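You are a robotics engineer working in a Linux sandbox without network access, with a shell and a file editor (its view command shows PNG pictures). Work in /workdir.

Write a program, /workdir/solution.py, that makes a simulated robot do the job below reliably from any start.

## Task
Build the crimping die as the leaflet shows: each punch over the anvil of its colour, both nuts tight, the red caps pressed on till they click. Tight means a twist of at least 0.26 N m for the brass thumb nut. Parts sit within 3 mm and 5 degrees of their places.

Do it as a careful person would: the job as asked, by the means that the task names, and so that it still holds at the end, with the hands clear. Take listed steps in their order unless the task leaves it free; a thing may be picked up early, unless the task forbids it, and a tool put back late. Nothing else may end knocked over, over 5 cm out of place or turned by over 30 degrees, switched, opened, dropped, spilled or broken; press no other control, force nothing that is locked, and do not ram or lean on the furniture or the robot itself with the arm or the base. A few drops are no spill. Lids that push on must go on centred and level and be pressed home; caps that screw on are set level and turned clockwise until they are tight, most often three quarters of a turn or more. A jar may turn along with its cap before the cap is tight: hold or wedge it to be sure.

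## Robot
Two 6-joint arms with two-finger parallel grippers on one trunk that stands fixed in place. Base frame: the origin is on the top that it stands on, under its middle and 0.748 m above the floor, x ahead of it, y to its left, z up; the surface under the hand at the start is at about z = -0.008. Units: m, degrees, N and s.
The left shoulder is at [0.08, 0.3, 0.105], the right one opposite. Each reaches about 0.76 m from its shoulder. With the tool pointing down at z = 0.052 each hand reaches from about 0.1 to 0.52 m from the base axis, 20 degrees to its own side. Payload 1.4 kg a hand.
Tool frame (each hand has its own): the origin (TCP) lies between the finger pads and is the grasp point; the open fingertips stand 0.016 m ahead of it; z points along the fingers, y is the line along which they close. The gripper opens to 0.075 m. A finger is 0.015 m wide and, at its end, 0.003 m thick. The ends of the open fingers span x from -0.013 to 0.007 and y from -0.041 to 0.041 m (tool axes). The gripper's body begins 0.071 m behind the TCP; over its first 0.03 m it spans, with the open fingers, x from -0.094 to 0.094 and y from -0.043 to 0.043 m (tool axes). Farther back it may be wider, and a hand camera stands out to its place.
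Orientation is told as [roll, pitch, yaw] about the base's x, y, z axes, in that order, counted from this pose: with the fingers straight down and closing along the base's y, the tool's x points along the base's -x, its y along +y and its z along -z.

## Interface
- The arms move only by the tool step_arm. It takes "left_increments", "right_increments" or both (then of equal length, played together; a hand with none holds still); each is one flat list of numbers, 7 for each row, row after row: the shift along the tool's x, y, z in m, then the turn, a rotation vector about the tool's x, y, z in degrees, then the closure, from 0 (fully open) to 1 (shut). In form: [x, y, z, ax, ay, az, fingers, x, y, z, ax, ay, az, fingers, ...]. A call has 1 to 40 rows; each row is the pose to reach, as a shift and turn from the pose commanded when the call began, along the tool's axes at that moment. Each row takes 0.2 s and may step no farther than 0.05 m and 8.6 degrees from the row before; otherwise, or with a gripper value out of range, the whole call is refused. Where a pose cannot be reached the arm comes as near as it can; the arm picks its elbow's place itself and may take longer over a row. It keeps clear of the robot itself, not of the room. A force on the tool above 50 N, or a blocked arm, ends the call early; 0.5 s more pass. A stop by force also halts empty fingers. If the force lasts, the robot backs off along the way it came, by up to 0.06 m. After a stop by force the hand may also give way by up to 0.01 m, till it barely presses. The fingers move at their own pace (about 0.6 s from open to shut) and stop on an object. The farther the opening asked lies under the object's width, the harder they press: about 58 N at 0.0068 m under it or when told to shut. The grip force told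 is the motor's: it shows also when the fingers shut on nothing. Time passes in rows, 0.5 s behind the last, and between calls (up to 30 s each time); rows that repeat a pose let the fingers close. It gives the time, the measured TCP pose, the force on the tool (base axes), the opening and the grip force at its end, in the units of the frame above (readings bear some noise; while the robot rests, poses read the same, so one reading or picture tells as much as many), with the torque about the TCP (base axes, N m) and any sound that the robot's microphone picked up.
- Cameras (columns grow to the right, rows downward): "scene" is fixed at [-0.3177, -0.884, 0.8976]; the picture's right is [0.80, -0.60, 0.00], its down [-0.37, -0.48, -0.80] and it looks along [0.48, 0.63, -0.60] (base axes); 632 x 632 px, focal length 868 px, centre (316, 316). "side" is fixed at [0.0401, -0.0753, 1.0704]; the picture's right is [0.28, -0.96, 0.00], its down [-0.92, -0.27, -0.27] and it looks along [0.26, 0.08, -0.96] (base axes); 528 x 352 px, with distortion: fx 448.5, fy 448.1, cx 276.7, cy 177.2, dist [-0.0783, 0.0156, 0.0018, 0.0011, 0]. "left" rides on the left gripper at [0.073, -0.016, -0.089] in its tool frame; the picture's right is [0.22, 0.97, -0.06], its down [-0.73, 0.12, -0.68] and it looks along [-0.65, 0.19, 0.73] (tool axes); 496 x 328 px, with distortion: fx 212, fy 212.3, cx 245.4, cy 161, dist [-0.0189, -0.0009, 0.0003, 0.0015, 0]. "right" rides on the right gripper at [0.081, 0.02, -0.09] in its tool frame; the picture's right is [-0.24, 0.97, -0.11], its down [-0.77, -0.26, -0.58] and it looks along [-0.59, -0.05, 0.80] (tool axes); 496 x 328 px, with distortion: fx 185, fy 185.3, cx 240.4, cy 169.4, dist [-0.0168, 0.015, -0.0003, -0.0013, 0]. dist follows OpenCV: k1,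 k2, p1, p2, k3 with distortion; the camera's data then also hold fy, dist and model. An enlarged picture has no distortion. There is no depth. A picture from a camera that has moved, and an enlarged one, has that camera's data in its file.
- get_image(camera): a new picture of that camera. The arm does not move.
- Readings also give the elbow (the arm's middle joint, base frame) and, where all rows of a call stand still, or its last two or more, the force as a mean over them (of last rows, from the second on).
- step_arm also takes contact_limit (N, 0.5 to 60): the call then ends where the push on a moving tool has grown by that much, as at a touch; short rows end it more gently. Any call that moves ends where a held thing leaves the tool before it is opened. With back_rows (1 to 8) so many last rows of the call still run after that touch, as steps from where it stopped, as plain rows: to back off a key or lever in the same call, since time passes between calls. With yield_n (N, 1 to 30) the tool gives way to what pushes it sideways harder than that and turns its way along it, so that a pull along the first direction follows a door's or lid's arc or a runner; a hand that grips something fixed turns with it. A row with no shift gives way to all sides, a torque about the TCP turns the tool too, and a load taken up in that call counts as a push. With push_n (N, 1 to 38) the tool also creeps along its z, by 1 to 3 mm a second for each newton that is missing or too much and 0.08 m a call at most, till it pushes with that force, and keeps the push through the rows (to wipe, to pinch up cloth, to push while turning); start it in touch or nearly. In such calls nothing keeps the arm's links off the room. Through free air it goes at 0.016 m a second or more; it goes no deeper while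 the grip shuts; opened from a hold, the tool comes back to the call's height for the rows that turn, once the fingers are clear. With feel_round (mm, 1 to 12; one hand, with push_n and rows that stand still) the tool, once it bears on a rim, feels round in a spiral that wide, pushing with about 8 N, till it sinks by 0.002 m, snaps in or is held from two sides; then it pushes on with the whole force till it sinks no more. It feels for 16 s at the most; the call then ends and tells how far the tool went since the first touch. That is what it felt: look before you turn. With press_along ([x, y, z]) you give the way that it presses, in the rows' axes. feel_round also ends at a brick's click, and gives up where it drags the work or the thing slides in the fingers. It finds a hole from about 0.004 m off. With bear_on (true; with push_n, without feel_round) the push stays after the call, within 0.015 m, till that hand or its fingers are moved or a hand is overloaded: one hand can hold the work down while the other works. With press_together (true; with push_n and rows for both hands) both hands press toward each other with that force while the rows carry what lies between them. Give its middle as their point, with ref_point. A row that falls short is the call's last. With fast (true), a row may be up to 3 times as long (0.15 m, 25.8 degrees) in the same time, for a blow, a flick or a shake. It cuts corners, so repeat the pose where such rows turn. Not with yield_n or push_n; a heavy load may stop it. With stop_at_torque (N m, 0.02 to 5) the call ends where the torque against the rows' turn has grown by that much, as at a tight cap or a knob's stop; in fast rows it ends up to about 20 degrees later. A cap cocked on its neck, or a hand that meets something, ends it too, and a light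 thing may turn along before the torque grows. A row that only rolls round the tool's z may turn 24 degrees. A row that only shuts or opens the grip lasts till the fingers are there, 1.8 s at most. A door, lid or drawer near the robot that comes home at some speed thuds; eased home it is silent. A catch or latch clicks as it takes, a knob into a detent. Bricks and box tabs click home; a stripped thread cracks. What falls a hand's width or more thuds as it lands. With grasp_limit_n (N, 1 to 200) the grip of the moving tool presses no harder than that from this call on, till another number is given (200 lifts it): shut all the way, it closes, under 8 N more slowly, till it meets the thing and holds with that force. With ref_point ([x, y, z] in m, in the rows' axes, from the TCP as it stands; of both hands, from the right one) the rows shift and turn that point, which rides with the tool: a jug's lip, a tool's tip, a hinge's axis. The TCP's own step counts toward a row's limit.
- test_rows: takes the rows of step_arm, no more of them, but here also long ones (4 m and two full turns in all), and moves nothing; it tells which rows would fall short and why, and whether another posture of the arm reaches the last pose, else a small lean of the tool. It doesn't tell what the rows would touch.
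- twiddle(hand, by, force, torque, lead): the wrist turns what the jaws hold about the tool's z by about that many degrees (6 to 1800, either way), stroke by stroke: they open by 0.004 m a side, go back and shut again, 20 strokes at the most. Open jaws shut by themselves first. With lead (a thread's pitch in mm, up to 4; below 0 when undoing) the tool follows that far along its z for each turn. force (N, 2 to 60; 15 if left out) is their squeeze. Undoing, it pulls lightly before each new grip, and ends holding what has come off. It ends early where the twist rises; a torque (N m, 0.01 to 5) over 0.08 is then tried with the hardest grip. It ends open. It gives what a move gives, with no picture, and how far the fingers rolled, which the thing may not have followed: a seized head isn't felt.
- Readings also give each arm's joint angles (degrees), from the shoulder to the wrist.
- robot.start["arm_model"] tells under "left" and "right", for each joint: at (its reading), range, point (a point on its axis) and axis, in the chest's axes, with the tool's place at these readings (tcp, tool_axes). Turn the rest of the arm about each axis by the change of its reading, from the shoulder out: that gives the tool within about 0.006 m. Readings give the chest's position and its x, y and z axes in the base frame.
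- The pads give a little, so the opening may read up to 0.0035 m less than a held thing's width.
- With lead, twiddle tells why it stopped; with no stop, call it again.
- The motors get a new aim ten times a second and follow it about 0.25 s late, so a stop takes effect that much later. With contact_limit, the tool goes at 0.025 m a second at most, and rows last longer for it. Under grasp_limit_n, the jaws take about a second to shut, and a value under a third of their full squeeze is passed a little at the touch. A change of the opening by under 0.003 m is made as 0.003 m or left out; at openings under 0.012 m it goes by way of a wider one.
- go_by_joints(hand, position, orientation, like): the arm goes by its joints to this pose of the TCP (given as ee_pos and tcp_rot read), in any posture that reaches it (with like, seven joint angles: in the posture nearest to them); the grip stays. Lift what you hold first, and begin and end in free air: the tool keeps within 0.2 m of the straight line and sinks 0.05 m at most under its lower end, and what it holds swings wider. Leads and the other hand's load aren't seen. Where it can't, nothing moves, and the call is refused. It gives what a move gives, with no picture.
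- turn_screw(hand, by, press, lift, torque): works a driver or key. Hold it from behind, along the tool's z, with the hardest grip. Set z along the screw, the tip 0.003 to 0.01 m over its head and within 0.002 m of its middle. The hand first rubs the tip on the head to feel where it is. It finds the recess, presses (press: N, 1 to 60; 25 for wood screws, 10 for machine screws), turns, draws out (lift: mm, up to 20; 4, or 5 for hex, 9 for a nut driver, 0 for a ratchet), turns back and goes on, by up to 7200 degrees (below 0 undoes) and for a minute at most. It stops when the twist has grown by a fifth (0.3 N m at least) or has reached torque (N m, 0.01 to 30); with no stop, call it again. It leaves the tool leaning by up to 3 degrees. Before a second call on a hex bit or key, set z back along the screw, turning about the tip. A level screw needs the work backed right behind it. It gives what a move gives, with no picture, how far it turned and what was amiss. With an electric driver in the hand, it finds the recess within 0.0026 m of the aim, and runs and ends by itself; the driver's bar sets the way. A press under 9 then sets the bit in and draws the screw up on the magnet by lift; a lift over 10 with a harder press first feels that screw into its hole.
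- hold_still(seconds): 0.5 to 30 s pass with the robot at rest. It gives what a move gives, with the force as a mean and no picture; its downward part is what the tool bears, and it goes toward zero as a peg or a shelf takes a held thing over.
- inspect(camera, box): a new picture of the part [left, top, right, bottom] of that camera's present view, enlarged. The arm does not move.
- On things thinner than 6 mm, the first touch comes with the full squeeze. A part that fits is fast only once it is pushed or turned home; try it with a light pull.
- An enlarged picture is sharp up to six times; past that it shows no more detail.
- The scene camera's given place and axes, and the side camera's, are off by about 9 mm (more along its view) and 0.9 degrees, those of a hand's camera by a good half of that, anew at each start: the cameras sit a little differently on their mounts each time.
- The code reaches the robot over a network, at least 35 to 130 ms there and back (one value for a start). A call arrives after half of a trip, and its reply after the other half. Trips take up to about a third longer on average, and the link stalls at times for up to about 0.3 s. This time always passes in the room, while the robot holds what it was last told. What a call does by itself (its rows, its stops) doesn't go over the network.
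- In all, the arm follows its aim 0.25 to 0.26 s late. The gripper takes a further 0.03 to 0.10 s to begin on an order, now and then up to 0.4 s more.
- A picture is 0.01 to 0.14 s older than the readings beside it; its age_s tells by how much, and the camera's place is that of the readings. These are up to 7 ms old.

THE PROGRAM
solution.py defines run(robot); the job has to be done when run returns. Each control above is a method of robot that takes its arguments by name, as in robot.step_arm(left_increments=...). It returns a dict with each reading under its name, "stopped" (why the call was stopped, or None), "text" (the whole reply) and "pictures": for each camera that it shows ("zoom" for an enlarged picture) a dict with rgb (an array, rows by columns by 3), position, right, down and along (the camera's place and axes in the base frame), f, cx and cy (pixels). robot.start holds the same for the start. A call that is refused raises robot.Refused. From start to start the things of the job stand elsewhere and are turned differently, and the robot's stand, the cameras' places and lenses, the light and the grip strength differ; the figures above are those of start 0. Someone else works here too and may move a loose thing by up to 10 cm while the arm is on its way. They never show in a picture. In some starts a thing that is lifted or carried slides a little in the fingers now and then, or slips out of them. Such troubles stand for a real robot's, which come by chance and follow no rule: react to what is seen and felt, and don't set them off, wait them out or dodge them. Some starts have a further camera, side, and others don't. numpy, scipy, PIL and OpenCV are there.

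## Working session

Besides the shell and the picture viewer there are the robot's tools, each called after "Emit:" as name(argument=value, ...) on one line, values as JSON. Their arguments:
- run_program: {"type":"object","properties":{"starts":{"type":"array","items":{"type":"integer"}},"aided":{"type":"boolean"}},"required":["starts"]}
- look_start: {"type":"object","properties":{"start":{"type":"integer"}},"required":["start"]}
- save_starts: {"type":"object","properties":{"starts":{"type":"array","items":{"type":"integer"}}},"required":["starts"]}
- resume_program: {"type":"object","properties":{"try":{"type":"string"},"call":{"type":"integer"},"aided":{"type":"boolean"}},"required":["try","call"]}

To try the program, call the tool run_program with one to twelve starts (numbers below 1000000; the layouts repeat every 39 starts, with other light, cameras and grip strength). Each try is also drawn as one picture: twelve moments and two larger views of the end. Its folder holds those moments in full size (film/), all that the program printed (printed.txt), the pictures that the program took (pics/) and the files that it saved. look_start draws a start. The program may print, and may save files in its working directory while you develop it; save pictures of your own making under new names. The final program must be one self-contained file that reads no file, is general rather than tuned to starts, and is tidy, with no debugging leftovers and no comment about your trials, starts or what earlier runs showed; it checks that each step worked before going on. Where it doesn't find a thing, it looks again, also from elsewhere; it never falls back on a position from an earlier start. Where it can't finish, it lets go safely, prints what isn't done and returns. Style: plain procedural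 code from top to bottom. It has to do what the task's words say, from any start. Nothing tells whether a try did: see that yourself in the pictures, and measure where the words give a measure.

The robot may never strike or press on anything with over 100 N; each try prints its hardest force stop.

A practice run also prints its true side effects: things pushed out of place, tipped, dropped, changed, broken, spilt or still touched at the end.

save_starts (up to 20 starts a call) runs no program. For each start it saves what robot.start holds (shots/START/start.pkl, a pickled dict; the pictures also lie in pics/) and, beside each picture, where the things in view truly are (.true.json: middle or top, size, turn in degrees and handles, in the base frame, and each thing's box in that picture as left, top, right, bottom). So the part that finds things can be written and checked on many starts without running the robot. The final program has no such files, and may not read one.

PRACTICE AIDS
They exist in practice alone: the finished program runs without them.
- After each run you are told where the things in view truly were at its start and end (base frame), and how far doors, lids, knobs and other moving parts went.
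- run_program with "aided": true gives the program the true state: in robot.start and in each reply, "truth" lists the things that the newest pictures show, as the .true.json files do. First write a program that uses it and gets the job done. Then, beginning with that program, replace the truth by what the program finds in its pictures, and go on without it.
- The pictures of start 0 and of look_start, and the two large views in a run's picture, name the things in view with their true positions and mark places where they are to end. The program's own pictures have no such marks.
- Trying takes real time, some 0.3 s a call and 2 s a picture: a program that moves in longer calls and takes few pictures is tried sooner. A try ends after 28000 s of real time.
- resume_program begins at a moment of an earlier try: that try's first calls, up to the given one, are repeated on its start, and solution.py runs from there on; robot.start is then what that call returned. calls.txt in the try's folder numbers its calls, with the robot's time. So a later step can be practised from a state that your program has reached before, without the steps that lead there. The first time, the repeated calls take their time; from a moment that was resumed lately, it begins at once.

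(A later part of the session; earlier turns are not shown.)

```bash
cd /workdir && cat src/i_assemble.py src/j_run.py
```

```text
# ---------------------------------------------------------------- building the die

# For each kind: what it sits on, its seat there (y, z), the height at which it
# first touches, and how far from its middle the holes or corners that must meet lie.
SEATS = {"anvil": ("shoe", 0, 12, 20, 10), "guide": ("shoe", PIN_ROW, 20, 29, PIN), "collar": ("shoe", 0, 20, 100, 0),
         "spring": ("shoe", 0, 38, 100, 0), "plate": ("shoe", 0, 72, 100, PILLAR), "punch": ("plate", 0, -14.3, 16, 7),
         "bridge": ("plate", 0, 16, 42, STUD), "nut": ("plate", 0, 34, 42, 0), "cap": ("shoe", 0, 92, 100, 0)}
TIGHT = 0.26


def step(kind, x=0):
    base, y, z, entry, arm = SEATS[kind.split()[-1]]
    over_pillars = max(entry, 100 if base == "shoe" else 28)
    return SimpleNamespace(kind=kind, base=base, at=np.array([x, y, z]) * S.scale / 1000, arm=arm / 1000, thing=None,
                           depth=(entry - z) * S.scale / 1000, rise=(over_pillars - z) * S.scale / 1000 + HOVER)


def leaflet_steps():
    return [step("black anvil", -POCKET), step("gold anvil", POCKET), step("guide"),
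            step("collar", -PILLAR), step("collar", PILLAR), step("spring", -PILLAR), step("spring", PILLAR),
            step("plate"), step("black punch", -POCKET), step("gold punch", POCKET), step("bridge"),
            step("nut", -STUD), step("nut", STUD), step("cap", -PILLAR), step("cap", PILLAR)]


def base_of(job):
    return next(thing for thing in S.things if thing.kind == job.base)


def seat_of(job):
    return base_of(job).pose @ shift(*job.at)


def move_die(pose):
    """The shoe is found to be at this pose, and what is built on it goes along."""
    change = pose @ inv(S.shoe.pose)
    for thing in [S.shoe] + [job.thing for job in S.steps if job.thing]:
        thing.pose = change @ thing.pose


def search_die(hand):
    """Looks for the die, which is not where it was."""
    fits = []
    for _ in range(5):
        point = S.shoe.pose[:3, 3]
        if not fits and go_to_see(hand, point, postures_seeing(hand, point, 0.25, 0.45)):
            fits = rough_fits([wide_picture(hand)], "shoe")
    if fits:
        move_die(on_bench(fits[0].pose @ same_way(fits[0].pose, S.shoe.pose)))


def sight_die(hand):
    """Checks that the die is about where it was, and takes its place from this hand's view."""
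    fit = look_at(hand, S.shoe, 0.008, within([5, 5, 1.5], [0.4, 0.4, 3]))
    if fit.quality > 0.6:
        move_die(on_bench(fit.pose))
    return fit.quality > 0.6


def fit_plate(pic, plate):
    """The plate rides on the springs and rocks between the pillars, so the fit is begun from several poses."""
    fits = []
    for rock in np.radians([-1.5, 0, 1.5]):
        plate.pose = S.shoe.pose @ shift(z=0.07165 * S.scale) @ turn(0, rock)
        fits.append(fit_thing(pic, plate, 0, within([0.6, 0.4, 0.15], [1, 0.1, 0.4])))
    return max(fits, key=lambda fit: fit.quality)


def measure_seat(hand, job):
    """Finds the mouth of the seat closely, as this hand sees it from where it is now."""
    move_die(on_bench(S.shoe.pose))
    fit = look_at(hand, S.shoe, 0.002, within(1.5, 0.4))
    if fit.quality < 0.6:
        return False
    move_die(fit.pose)
    base, mouth = base_of(job), shift(*job.at) @ shift(z=job.depth)
    if base is not S.shoe:
        fit = fit_plate(fit.pic, base)
        base.pose = fit.pose
    pic = picture_of(hand, apply(fit.pose @ mouth, np.outer([-1, 1], [job.arm, 0, 0])), 0.018)
    if pic:
        fit = fit_thing(pic, base, 0, inv(inv(fit.info) + inv(within([0.2, 0.2, 0.05], 0.03))))
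    if base is S.shoe:
        move_die(fit.pose)
    else:
        base.pose = S.shoe.pose @ unvec(vec(inv(S.shoe.pose) @ fit.pose @ mouth) * [1, 1, 1, 0, 0, 1]) @ inv(mouth)
    return True


def height_over(job, thing):
    return (inv(seat_of(job)) @ pose_of(thing))[2, 3]


def hover(hand, job):
    """Brings the held part over its seat. Gives the turn on the seat in which it is to go, or None."""
    for _ in range(4):
        tool, gap = inv(S.in_hand[hand]), opening(hand) + SPARE_TO_LEAVE
        seat, cost = easiest(hand, likenesses(job.kind, seat_of(job)), tool, job.rise, gap, obstacles(hand))
        way_round, qs = inv(seat_of(job)) @ seat, descent(hand, seat @ tool, job.rise)[:, 0]
        if cost == np.inf or not holding(hand):
            return None
        if admitted(hand, qs, gap) and travel(hand, qs[0]):
            if not sight_die(hand):
                search_die(hand)
            elif measure_held(hand):
                above = up(seat_of(job) @ way_round, np.array([job.rise, job.depth + HOVER]))
                if through(hand, above @ inv(S.in_hand[hand]), 0.012):
                    return way_round
        back_out(hand, job)
    return None


def back_out(hand, job):
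    """Lifts the held part straight off its seat, if it is on or over it."""
    x, y, z = (inv(seat_of(job)) @ pose_of(S.held[hand]))[:3, 3]
    if np.hypot(x, y) < 0.02 and z < job.rise - 0.004:
        push(hand, 0)
        move_by(hand, job.rise - z)


def insert(hand, job):
    """Brings the held part home on its seat and lets go of it there."""
    for _ in range(3):
        way_round = hover(hand, job)
        if way_round is None:
            return False
        if measure_held(hand) and measure_seat(hand, job):
            if enter(hand, job, seat_of(job) @ way_round @ shift(z=job.depth)) or not holding(hand):
                let_go(hand, job.rise - height_over(job, S.held[hand]) + 0.004)
                return True
        back_out(hand, job)
    return False


def seated(hand, job, thing):
    """Looks whether the part sits in its place; if it doesn't seem to, again from elsewhere."""
    top = np.array([0, 0, SHAPES[job.kind].size[2]])
    for again in (False, True, True):
        point = apply(seat_of(job), top)
        if again and not (go_to_see(hand, point, postures_seeing(hand, point, 0.17, 0.3))
                          and sight_die(hand) and measure_seat(hand, job)):
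            search_die(hand)
            continue
        thing.pose = seat_of(job) @ shift(z=0.005 * (job.kind == "nut"))
        fit = look_at(hand, thing, 0.002, within(2, 2))
        if fit.quality > 0.4 and norm(apply(fit.pose - thing.pose, top)) < 0.004 and tilt_of(fit.pose) < np.radians(6):
            thing.pose = seat_of(job)
            return True
    return False


def enter(hand, job, mouth):
    """Dabs the held part down on the mouth of its seat, aiming anew each time, till it sinks in and goes home."""
    hold, depth = S.in_hand[hand], {"cap": 0.001, "nut": 0.0016}.get(job.kind, 0.0025)
    lead = vec(inv(tool_now(hand) @ hold) @ tool_aimed(hand) @ hold)
    for n in range(18):
        trial = n < 2
        aside = 0.0004 * np.sqrt(max(n - 4, 0)) * np.array([np.cos(2.4 * n), np.sin(2.4 * n)])
        aims = mouth @ shift(*aside, np.array([0.011, 0.004] if trial else [0.007, -0.0045]))
        if not (holding(hand) and through(hand, aims @ unvec(lead) @ inv(hold))):
            return False
        miss = vec(inv(tool_now(hand) @ hold) @ aims[1])
        centred = n > 5 and norm(miss[:2] - aside) < 0.0006
        if not trial and miss[2] + 0.0045 > depth * (0.35 if centred else 1):
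            if job.kind in ("cap", "nut"):
                return press_on(hand) if job.kind == "cap" else start_nut(hand, job)
            left = slide_home(hand, job)
            if left < max(job.depth - 0.007, 0.003):
                return left < 0.003
        lead += miss * (0.75 - 0.25 * n if trial else np.array([0.5, 0.5, 0, 0, 0, 0.5]))
    return False


def push(hand, newtons):
    """Bears straight down on what the hand touches, by leading each joint as its stiffness asks."""
    q = joints_now(hand)
    q = q - jacobian(hand, q)[2] * newtons / STIFFNESS
    return play(hand, links(hand, joint_line(hand, joints_aimed(hand), q, 0.004, 1.5))[3])


def slide_home(hand, job):
    """Lowers the held part as far as it follows a light push, rocking it where it binds. Gives the height that is left."""
    thing, down, stride = S.held[hand], -seat_of(job)[:3, 2], 0.004
    left = aimed = height_over(job, thing)
    rocks = list(np.radians([3, -6, 9, -12, 6]))
    while left > 0.0015:
        stride, before = min(stride, left + 0.002), left
        if left - aimed < 0.008:
            aim, aimed = shift(*down * stride) @ tool_aimed(hand), aimed - stride
        elif rocks and 0.003 < left < job.depth - 0.007:
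            aim = tool_aimed(hand) @ PADS @ turn(1, rocks.pop(0)) @ inv(PADS)
        else:
            break
        if not glide(hand, aim, 0.004):
            break
        left = height_over(job, thing)
        stride = min(3 * stride, 0.018) if before - left > stride - 0.002 else 0.003
    return left


def press_on(hand):
    """Presses the held cap harder and harder till it is heard to click."""
    for newtons in (4, 8, 12, 16, 20, 24, 28, 32, 36, 40):
        push(hand, newtons)
        if "heard: snap" in S.reading["text"]:
            break
    clicked = "heard: snap" in S.reading["text"]
    push(hand, 0)
    return clicked


def start_nut(hand, job):
    """Gives the held nut its first part of a turn on the stud."""
    seat = seat_of(job)
    tools = seat @ turn(2, -np.radians(np.arange(0, 181, 7.5))) @ inv(seat) @ tool_aimed(hand)
    qs = joints_for(hand, tools)
    good = (joint_room(qs) > 3) & (joint_room(joints_for(hand, up(tools, 0.026))) > 0)
    good &= clearance(hand, qs, obstacles(hand), opening(hand) + SPARE_TO_LEAVE) > 0.002
    return follow(hand, tools[:max(1, np.argmin(np.r_[good, False]))])


def plan_strokes(nut):
    """The hand and the clockwise row of tool poses that turn the nut farthest in one grip."""
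    options, count = [], 48
    for hand in SIDE:
        blocks = obstacles(hand, [nut], parked=True)
        for grip in grips_of("nut"):
            tools = nut.pose @ turn(2, -np.arange(count) * 2 * np.pi / count) @ grip.tool
            qs = joints_for(hand, tools)
            good = (joint_room(qs) > 3) & (joint_room(joints_for(hand, up(tools, 0.026))) > 0) & unbarred(hand, qs, 0.1)
            good[good] = clearance(hand, qs[good], blocks, grip.width + SPARE_TO_TURN) > 0.002 if good.any() else []
            joined = good & np.roll(good, -1) & (norm(np.roll(qs, -1, 0) - qs, axis=1) < 0.5)
            for first in np.flatnonzero(joined & ~np.roll(joined, 1)):
                length = np.argmin(np.roll(joined, -first))
                options.append((length / (1 + 0.1 * grip.cost), hand, np.roll(tools, -first, 0)[:length + 1]))
    return max(options, key=lambda option: option[0])[1:] if options else (None, None)


def twist(hand):
    """The clockwise torque of the wrist, by how far it lags behind its command."""
    return STIFFNESS[5] * (joints_now(hand) - joints_aimed(hand))[5]


def tighten(job):
    """Runs the nut down its stud stroke by stroke, then draws it tight."""
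    nut, wide = job.thing, grips_of("nut")[0].width + SPARE_TO_TURN
    hand, stroke = plan_strokes(nut)
    if hand is None or not (admitted(hand, joints_for(hand, np.array([up(stroke[0], 0.026), *stroke[::2]])), wide)
                            and park(OTHER[hand])):
        return False
    stroke = inv(nut.pose) @ stroke
    S.closure[hand] = closure_for(wide)
    if not travel(hand, joints_for(hand, up(nut.pose @ stroke[0], 0.026))):
        return False
    if not (sight_die(hand) and measure_seat(hand, job)):
        search_die(hand)
        return False
    stroke = seat_of(job) @ shift(z=0.001) @ stroke
    tight = close_in(hand, up(stroke[0], np.array([0.021, 0.006, 0])))
    stroke = up(stroke, (tool_aimed(hand) - stroke[0])[2, 3])
    tight = tight and run_down(hand, stroke, wide) and draw_tight(hand, stroke, wide)
    push(hand, 0)
    set_fingers(hand, wide)
    lift_off(hand, 0.026)
    return tight


def run_down(hand, stroke, wide):
    """Turns the nut, taking a new grip after each stroke, till it resists."""
    for _ in range(9 * 48 // (len(stroke) - 1)):
        set_fingers(hand, 0)
        if opening(hand) < 0.5 * wide:
            return False
        if not follow(hand, stroke[1:], stop_at_torque=0.15) or twist(hand) > 0.3:
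            return True
        if not (set_fingers(hand, wide) and follow(hand, stroke[-2::-1])):
            return False
    return False


def draw_tight(hand, stroke, wide):
    """Turns on in small steps till the twist is well over what is asked, or the fingers slip round."""
    k = norm(vec(inv(stroke) @ tool_now(hand))[:, 3:], axis=1).argmin()
    set_fingers(hand, wide)
    if not (through(hand, stroke[k::-1], 0.02) and glide(hand, stroke[1])):
        return False
    idle, twists = np.clip(twist(hand), 0.03, 0.15), [0, 0]
    set_fingers(hand, 0)
    for pose in np.vstack([tool_line(a, b, 1, 2.6) for a, b in zip(stroke[1:13], stroke[2:14])]):
        slipped = sorted(twists)[-2] > max(1.25 * TIGHT, 2 * twists[-1])
        if slipped or min(twists[-2:]) > 2 * TIGHT or not follow(hand, [pose]):
            break
        twists.append(twist(hand) - idle)
    return sorted(twists)[-2] > 1.25 * TIGHT


# ---------------------------------------------------------------- the job

def begin(robot):
    S.__dict__.clear()
    S.robot, S.reading, S.random = robot, robot.start, np.random.default_rng(0)
    S.errors = {hand: np.zeros(len(ERROR_SPREAD)) for hand in SIDE}
    S.cameras = robot.start["pictures"]
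    S.bracket = {hand: inv(read_tool(hand)) @ camera_pose(S.cameras[hand]) for hand in SIDE}
    S.aim = {hand: read_tool(hand) for hand in SIDE}
    S.grip, S.in_hand, S.closure, S.held = {}, {}, dict.fromkeys(SIDE, 0.0), dict.fromkeys(SIDE)
    S.scale, S.things, S.barred, S.adrift = 1.0, [], {hand: [] for hand in SIDE}, set()
    S.shoe = SimpleNamespace(kind="shoe", rest=np.eye(4), pose=np.eye(4))
    S.steps, S.done = leaflet_steps(), 0
    # Until the bench has been seen, the arms stay high over its far side.
    S.room = [upright_block(1.48, 0, 1, 2, 0.16), upright_block(1.54, 0, 1, 2, 0.3)]


def free_hand(hand):
    """Sets down what the hand holds, opens it and lifts it off the bench."""
    thing = S.held[hand]
    if holding(hand):
        set_down(hand, [spot @ S.grip[hand].rest for spot in free_spots(thing, tool_now(hand)[:2, 3])])
    if holding(hand):
        glide(hand, up(tool_aimed(hand), -corners_of(thing)[:, 2].min()), 0.005, contact_limit=6)
    if S.held[hand]:
        let_go(hand, LIFT)
    set_fingers(hand, max(opening(hand) + SPARE_TO_LEAVE, 0.03))
    if tool_aimed(hand)[2, 3] < 0.065:
        lift_off(hand, 0.07 - tool_aimed(hand)[2, 3])


def set_part(job):
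    """Fetches a part of this step's kind and sets it on its seat."""
    for _ in range(12):
        loose = [thing for thing in loose_things() if thing.kind == job.kind]
        if not loose:
            return False
        plans = [plan_seating(thing, thing.pose, job) for thing in loose if upright(thing)]
        direct = min(filter(None, plans), key=lambda plan: plan.cost, default=None)
        plan = direct or (plan_stopover(loose[0], job) if upright(loose[0]) else plan_righting(loose[0]))
        if not plan:
            search(loose[0])
            continue
        taken, fallen = take(plan), not upright(plan.thing)
        if taken and direct and insert(plan.hand, job) and seated(plan.hand, job, plan.thing):
            job.thing = plan.thing
            return True
        moved = taken and not direct and set_down(plan.hand, [plan.goal[None]])
        if not moved:
            S.barred[plan.hand].append(joints_for(plan.hand, plan.start @ plan.grip.reach))
            free_hand(plan.hand)
        if fallen or not moved:
            search(plan.thing)
    return False


def tighten_nuts():
    """Tightens the nut that was set last, then makes sure that the other is still tight."""
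    nuts = [job for job in reversed(S.steps) if job.kind == "nut" and job.thing]
    return all(any(tighten(job) for _ in range(4)) for job in nuts)


def build():
    """Takes the leaflet's steps in their order, as far as they succeed."""
    for hand in SIDE:
        take_aim(hand)
        play(hand, links(hand, joint_line(hand, joints_aimed(hand), folded(0)))[3])
    if not survey():
        print("The die shoe was not found.")
        return
    S.steps = leaflet_steps()
    for job in S.steps:
        if not set_part(job) or job.kind == "nut" and not tighten_nuts():
            return
        S.done += 1


def stand_clear():
    for hand in SIDE:
        free_hand(hand)
    for hand in SIDE:
        park(hand)


def run(robot):
    begin(robot)
    for stage in (build, stand_clear):
        try:
            stage()
        except robot.Refused as refusal:
            print("The robot refused a move:", refusal)
    left = [job.kind for job in S.steps[S.done:]]
    print("Not done: " + ", ".join(left) if left else "The die is built.")
```

```bash
cd /workdir && cat src/d_motion.py
```

```text
# ---------------------------------------------------------------- keeping clear

PARKED = 0.8
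OVER_PARTS, OVER_ALL = 0.05, 0.135


def upright_block(x, y, hx, hy, height, rounding=0.0):
    return shift(x, y, height / 2), np.array([hx, hy, height / 2]), rounding


def robot_blocks():
    """The robot's mast and the feet of its arms, as (pose, half size, rounding)."""
    blocks = [upright_block(0, 0, 0.062, 0.062, 0.065, 0.062), upright_block(0, 0, 0.05, 0.05, 0.12, 0.05),
              (shift(-0.11, 0, 0.39) @ turn(1, -0.36), np.array([0.034, 0.034, 0.32]), 0.034)]
    for hand in SIDE:
        x, y = (mount(hand, S.errors[hand]) @ foot(hand))[:2, 3]
        blocks += [upright_block(x, y, 0.046, 0.101, 0.01), upright_block(x, y, 0.042, 0.102, 0.072, 0.01),
                   (shift(x, y, 0.112), np.array([0.063, 0.063, 0.04]), 0.063)]
    return blocks


def blocks_of(thing):
    return [(thing.pose @ shift(*T[:3, 3] * (S.scale - 1)) @ T, half * S.scale, rounding * S.scale)
            for T, half, rounding in SHAPES[thing.kind].blocks]


def obstacles(hand, but=(), parked=False):
    """All that this hand has to keep clear of, with the other arm as it stands or parked."""
    blocks = robot_blocks() + S.room
    for thing in S.things:
        if not any(thing is other for other in (*but, *S.held.values())):
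            blocks += blocks_of(thing)
    other = OTHER[hand]
    q = folded(SIDE[other] * PARKED) if parked else joints_aimed(other)
    centres, radii = arm_balls(other, q[None], opening(other))
    blocks += [(shift(*c), np.full(3, r + 0.015), r + 0.015) for c, r in zip(centres[0], radii) if r > 0.017]
    return blocks + [(true_tool(other, q) @ shift(-0.04, 0, -0.035), np.array([0.07, 0.08, 0.07]), 0.03)]


@lru_cache(maxsize=None)
def gripper_balls(gap_mm):
    """Balls (x, y, z, radius) that cover the fingers and the gripper's body."""
    balls = []
    for z in (15.5, 11, 6, 0, -6, -12, -20, -28, -38, -48, -58):
        back, thick = np.interp(z, [-58, -44, 16], [-94, -61, -5]), np.interp(z, [-58, -12, 16], [25, 7.5, 3])
        for x in np.linspace(6.5, back, int((6.5 - back) / (7 if z > -15 else 12)) + 2):
            balls += [(x, g * (gap_mm / 2 + y), z, 0) for g in (-1, 1) for y in (0, thick)]
    balls += [(x, y, -77, 15) for x in np.linspace(-82, -5, 6) for y in np.linspace(-32, 32, 5)]
    balls += [(-44, 0, z, 33) for z in (-108, -138, -166)] + [(-78, 0, -102, 16)]
    return np.array(balls) / 1000


def arm_balls(hand, qs, gap):
    """Centres and radii of the balls that cover an arm, for each of the postures qs."""
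    shoulder, elbow, wrist, tool = true_links(hand, qs)
    camera = apply(lens(hand), np.array([0, 0, -0.013]))
    balls = np.vstack([gripper_balls(round(gap * 1000)), np.r_[camera, 0.019],
                       np.linspace([0, 0, -0.115, 0.009], np.r_[camera, 0.009], 6)])
    parts, radii = [apply(tool, balls[:, :3])], [balls[:, 3]]
    parts.append(apply(wrist, np.array([[0, 0, 0], [0.06, 0, -WRIST]])))
    radii.append([0.048, 0.043])
    for a, b, shares in ((wrist, elbow, (0.2, 0.4, 0.6, 0.8, 1)), (shoulder, elbow, (0.75, 0.52, 0.3))):
        parts.append(np.stack([a[:, :3, 3] + t * (b - a)[:, :3, 3] for t in shares], 1))
        radii.append([0.05] * len(shares))
    return np.concatenate(parts, 1), np.concatenate(radii)


def distance_to(blocks, points, radii, most=0.03):
    """For each row of points, the least gap between its balls and the blocks, up to most."""
    gaps = np.full(len(points), most)
    low, high = (points - radii[:, None]).min(1) - most, (points + radii[:, None]).max(1) + most
    for T, half, rounding in blocks:
        span = abs(T[:3, :3]) @ half
        near = np.flatnonzero(((low < T[:3, 3] + span) & (high > T[:3, 3] - span)).all(1))
        if len(near):
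            d = abs((points[near] - T[:3, 3]) @ T[:3, :3]) - half + [rounding, rounding, 0]
            across = np.hypot(np.maximum(d[..., 0], 0), np.maximum(d[..., 1], 0)) - rounding
            across += np.minimum(np.maximum(d[..., 0], d[..., 1]), 0)
            gap = np.hypot(np.maximum(across, 0), np.maximum(d[..., 2], 0))
            gap += np.minimum(np.maximum(across, d[..., 2]), 0)
            gaps[near] = np.minimum(gaps[near], (gap - radii).min(1))
    return gaps


def clearance(hand, qs, blocks, gap, load=None):
    """The least gap between the arm, with the points of its load, and the blocks, the bench or its own upper arm."""
    points, radii = arm_balls(hand, qs, gap)
    to_itself = norm(points[:, -48:-10, None] - points[:, None, -4:], axis=3).min(2) - radii[-48:-10] - 0.042
    points, radii = points[:, :-3], radii[:-3]
    if load is not None:
        points = np.concatenate([points, apply(true_tool(hand, qs), load)], 1)
        radii = np.r_[radii, np.zeros(len(load))]
    return np.min([distance_to(blocks, points, radii), (points[..., 2] - radii).min(1), to_itself.min(1)], 0)


def admitted(hand, qs, gap):
    """Whether the robot's own guard lets the arm go through these postures. Where it doesn't is barred from plans."""
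    points, radii = arm_balls(hand, qs, 0.075)
    if distance_to(robot_blocks(), points[:, :-3], radii[:-3]).min() >= 0.03 or not park(OTHER[hand]):
        return True
    way, short = find_way(hand, joints_aimed(hand), qs[0], gap, OVER_PARTS), [0]
    if way is not None:
        way = way[::len(way) // (40 - len(qs)) + 1]
        rows = rows_to(hand, links(hand, np.vstack([way, qs]))[3], closure_for(gap))
        for before, row in zip(rows, rows[1:]):
            if norm(row[3:6] - before[3:6]) > 180:
                row[3:6] -= 360 * unit(row[3:6])
        text = S.robot.test_rows(**{hand + "_increments": rows.ravel().tolist()})["text"]
        short = [max(int(row) - len(way) - 1, 0) for row in re.findall(r"\d+", text.split("(")[0])]
    S.barred[hand] += list(qs[short[:1]])
    return not short


def unbarred(hand, qs, margin):
    return np.all([abs(qs - q).max(-1) > margin for q in S.barred[hand]], 0)


def load_of(hand):
    """Points of the held part in the tool's frame."""
    thing = S.held[hand]
    return None if thing is None else apply(S.in_hand[hand], SHAPES[thing.kind].points[::6] * S.scale)


# ---------------------------------------------------------------- moving

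def closure_for(gap):
    return float(np.clip(1 - gap / 0.075, 0, 1))


def rows_to(hand, aims, closure):
    rows = vec(inv(S.aim[hand]) @ aims)
    return np.c_[rows[:, :3], np.degrees(rows[:, 3:]), np.full(len(rows), closure)]


def play(hand, aims, **options):
    """Moves through tool poses as the robot reads them. False if the robot stopped on the way."""
    aims = np.array(aims)
    while len(aims):
        rows = rows_to(hand, aims[:40], S.closure[hand])
        n = int(np.argmax(np.r_[norm(rows[:, 3:6], axis=1) > 150, True]))
        S.reading = S.robot.step_arm(**{hand + "_increments": rows[:n].ravel().tolist()}, **options)
        S.aim[hand], aims = aims[n - 1], aims[n:]
        if S.reading["stopped"] or "out of reach" in S.reading["text"]:
            take_aim(hand)
            return False
    return True


def take_aim(hand):
    """Makes the pose where the tool stands the commanded one."""
    S.aim[hand] = read_tool(hand)
    try:
        S.reading = S.robot.go_by_joints(hand=hand, position=list(S.reading[hand + "_ee_pos"]),
                                         orientation=list(S.reading[hand + "_tcp_rot"]))
        S.adrift.discard(hand)
    except S.robot.Refused:
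        S.adrift.add(hand)


def joint_line(hand, q0, q1, step=0.04, angle=7.5):
    """Postures from q0 to q1, no more than a row's shift and turn apart."""
    fine = links(hand, np.linspace(q0, q1, 21))[3]
    rate = vec(inv(fine[:-1]) @ fine[1:]) * 20
    n = int(max(norm(rate[:, :3], axis=1).max() / step, np.degrees(norm(rate[:, 3:], axis=1).max()) / angle)) + 1
    return np.linspace(q0, q1, n + 1)[1:]


def tool_line(A, B, step, angle=6.0):
    """Tool poses on the straight way from A to B."""
    way = vec(inv(A) @ B)
    n = int(max(norm(way[:3]) / step, np.degrees(norm(way[3:])) / angle)) + 1
    return A @ unvec(np.linspace(0, 1, n + 1)[1:, None] * way)


def follow(hand, poses, **options):
    """Moves the true tool through these poses."""
    qs = joints_for(hand, np.array(poses))
    if joint_room(qs).min() < -3:
        return False
    return play(hand, links(hand, np.clip(qs, JOINT_LOW, JOINT_HIGH))[3], **options)


def glide(hand, T, step=0.012, **options):
    return follow(hand, tool_line(tool_aimed(hand), T, step), **options)


def up(T, by):
    return shift(z=by) @ T


def move_by(hand, dz, step=0.006):
    return glide(hand, up(tool_aimed(hand), dz), step)


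def set_fingers(hand, gap):
    S.closure[hand] = closure_for(gap)
    return play(hand, [S.aim[hand]] * 2)


def raised(hand, q, by):
    """The posture that has the tool higher, leaning outward as far as that needs."""
    higher = joints_for(hand, shift(z=by) @ true_tool(hand, q))
    if higher[2] < JOINT_LOW[2]:
        higher = q - [0, by / 0.45, 0, 0, 0, 0]
    return np.clip(higher, JOINT_LOW + 0.02, JOINT_HIGH - 0.02)


def folded(swing, roll=0.0):
    return np.r_[swing, np.radians([-22, 92, 76, 0]), roll]


def find_way(hand, q0, q1, gap, height):
    """Postures that lead from q0 to q1 clear of everything, or None. Ways are grown from both ends till two meet.
    As things may have been moved, they rise steeply from their ends and stay above height."""
    ends, load = np.array([q0, q1]), load_of(hand)
    blocks, slab = obstacles(hand), [(shift(z=height - 1), np.array([2, 2, 1.0]), 0.0)]
    room_at_ends, over_at_ends = (clearance(hand, ends, these, gap, load) for these in (blocks, slab))
    places = links(hand, ends)[3][:, :2, 3]

    def free(a, b):
        fine = joint_line(hand, a, b, 0.01, 3)
        room = np.minimum(0.014, (room_at_ends + 0.04 * norm(fine[:, None] - ends, axis=2)).min(1) - 0.001)
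        aside = norm(links(hand, fine)[3][:, None, :2, 3] - places, axis=2)
        over = np.minimum(0, (over_at_ends + aside).min(1) - 0.025)
        return all((clearance(hand, fine[part], these, gap, load) >= wanted[part]).all()
                   for these, wanted, part in ((slab, over, np.s_[::-3]), (blocks, room, np.s_[::-6]), (blocks, room, np.s_[:])))

    def length(stops):
        return sum(len(joint_line(hand, a, b, 0.01, 3)) + 1 for a, b in zip(stops, stops[1:]))

    trees, tried = [[[q0]], [[q1]]], set()
    for n in range(-1, 40):
        for tree, q in zip(trees, ends) if n >= 0 else ():
            way = tree[-1] if n < 6 else tree[S.random.integers(len(tree))]
            if n < 6:
                new = ([raised(hand, q, by) for by in (0.025, 0.05, 0.09, 0.14)] + [folded(q[0], q[5]), folded(0)])[n]
            else:
                new = way[-1] + S.random.normal(0, 0.5, 6) * S.random.uniform(0.1, 1) * [1, 0.6, 0.6, 0.6, 0.3, 1]
            if joint_room(new) > 0 and free(way[-1], new):
                tree.append([q, new] if free(q, new) else way + [new])
        routes = {(i, j): a + b[::-1] for i, a in enumerate(trees[0]) for j, b in enumerate(trees[1])}
        for i, j in sorted(set(routes) - tried, key=lambda key: length(routes[key]))[:12]:
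            stops = routes[i, j]
            if free(trees[0][i][-1], trees[1][j][-1]):
                return np.vstack([joint_line(hand, a, b) for a, b in zip(stops, stops[1:])])
        tried = set(routes)
    return None


def travel(hand, q):
    """Goes to the posture q round whatever is in the way, and over all that may lie about on the bench."""
    for height in (OVER_ALL, OVER_PARTS):
        way = find_way(hand, joints_aimed(hand), q, max(opening(hand), 0.075 * (1 - S.closure[hand])), height)
        if way is not None:
            break
    else:
        return False
    last = way[-2] if len(way) > 1 else joints_aimed(hand)
    arrived = play(hand, links(hand, np.vstack([way[:-1], q + 0.3 * (last - q), q]))[3])
    if arrived and hand in S.adrift:
        take_aim(hand)
        return play(hand, links(hand, joint_line(hand, joints_aimed(hand), q))[3])
    return arrived


def park(hand):
    """Folds the arm out of the other's way."""
    q = folded(SIDE[hand] * PARKED)
    return abs(joints_aimed(hand) - q).max() < 0.01 or any(travel(hand, q) for _ in range(3))
```

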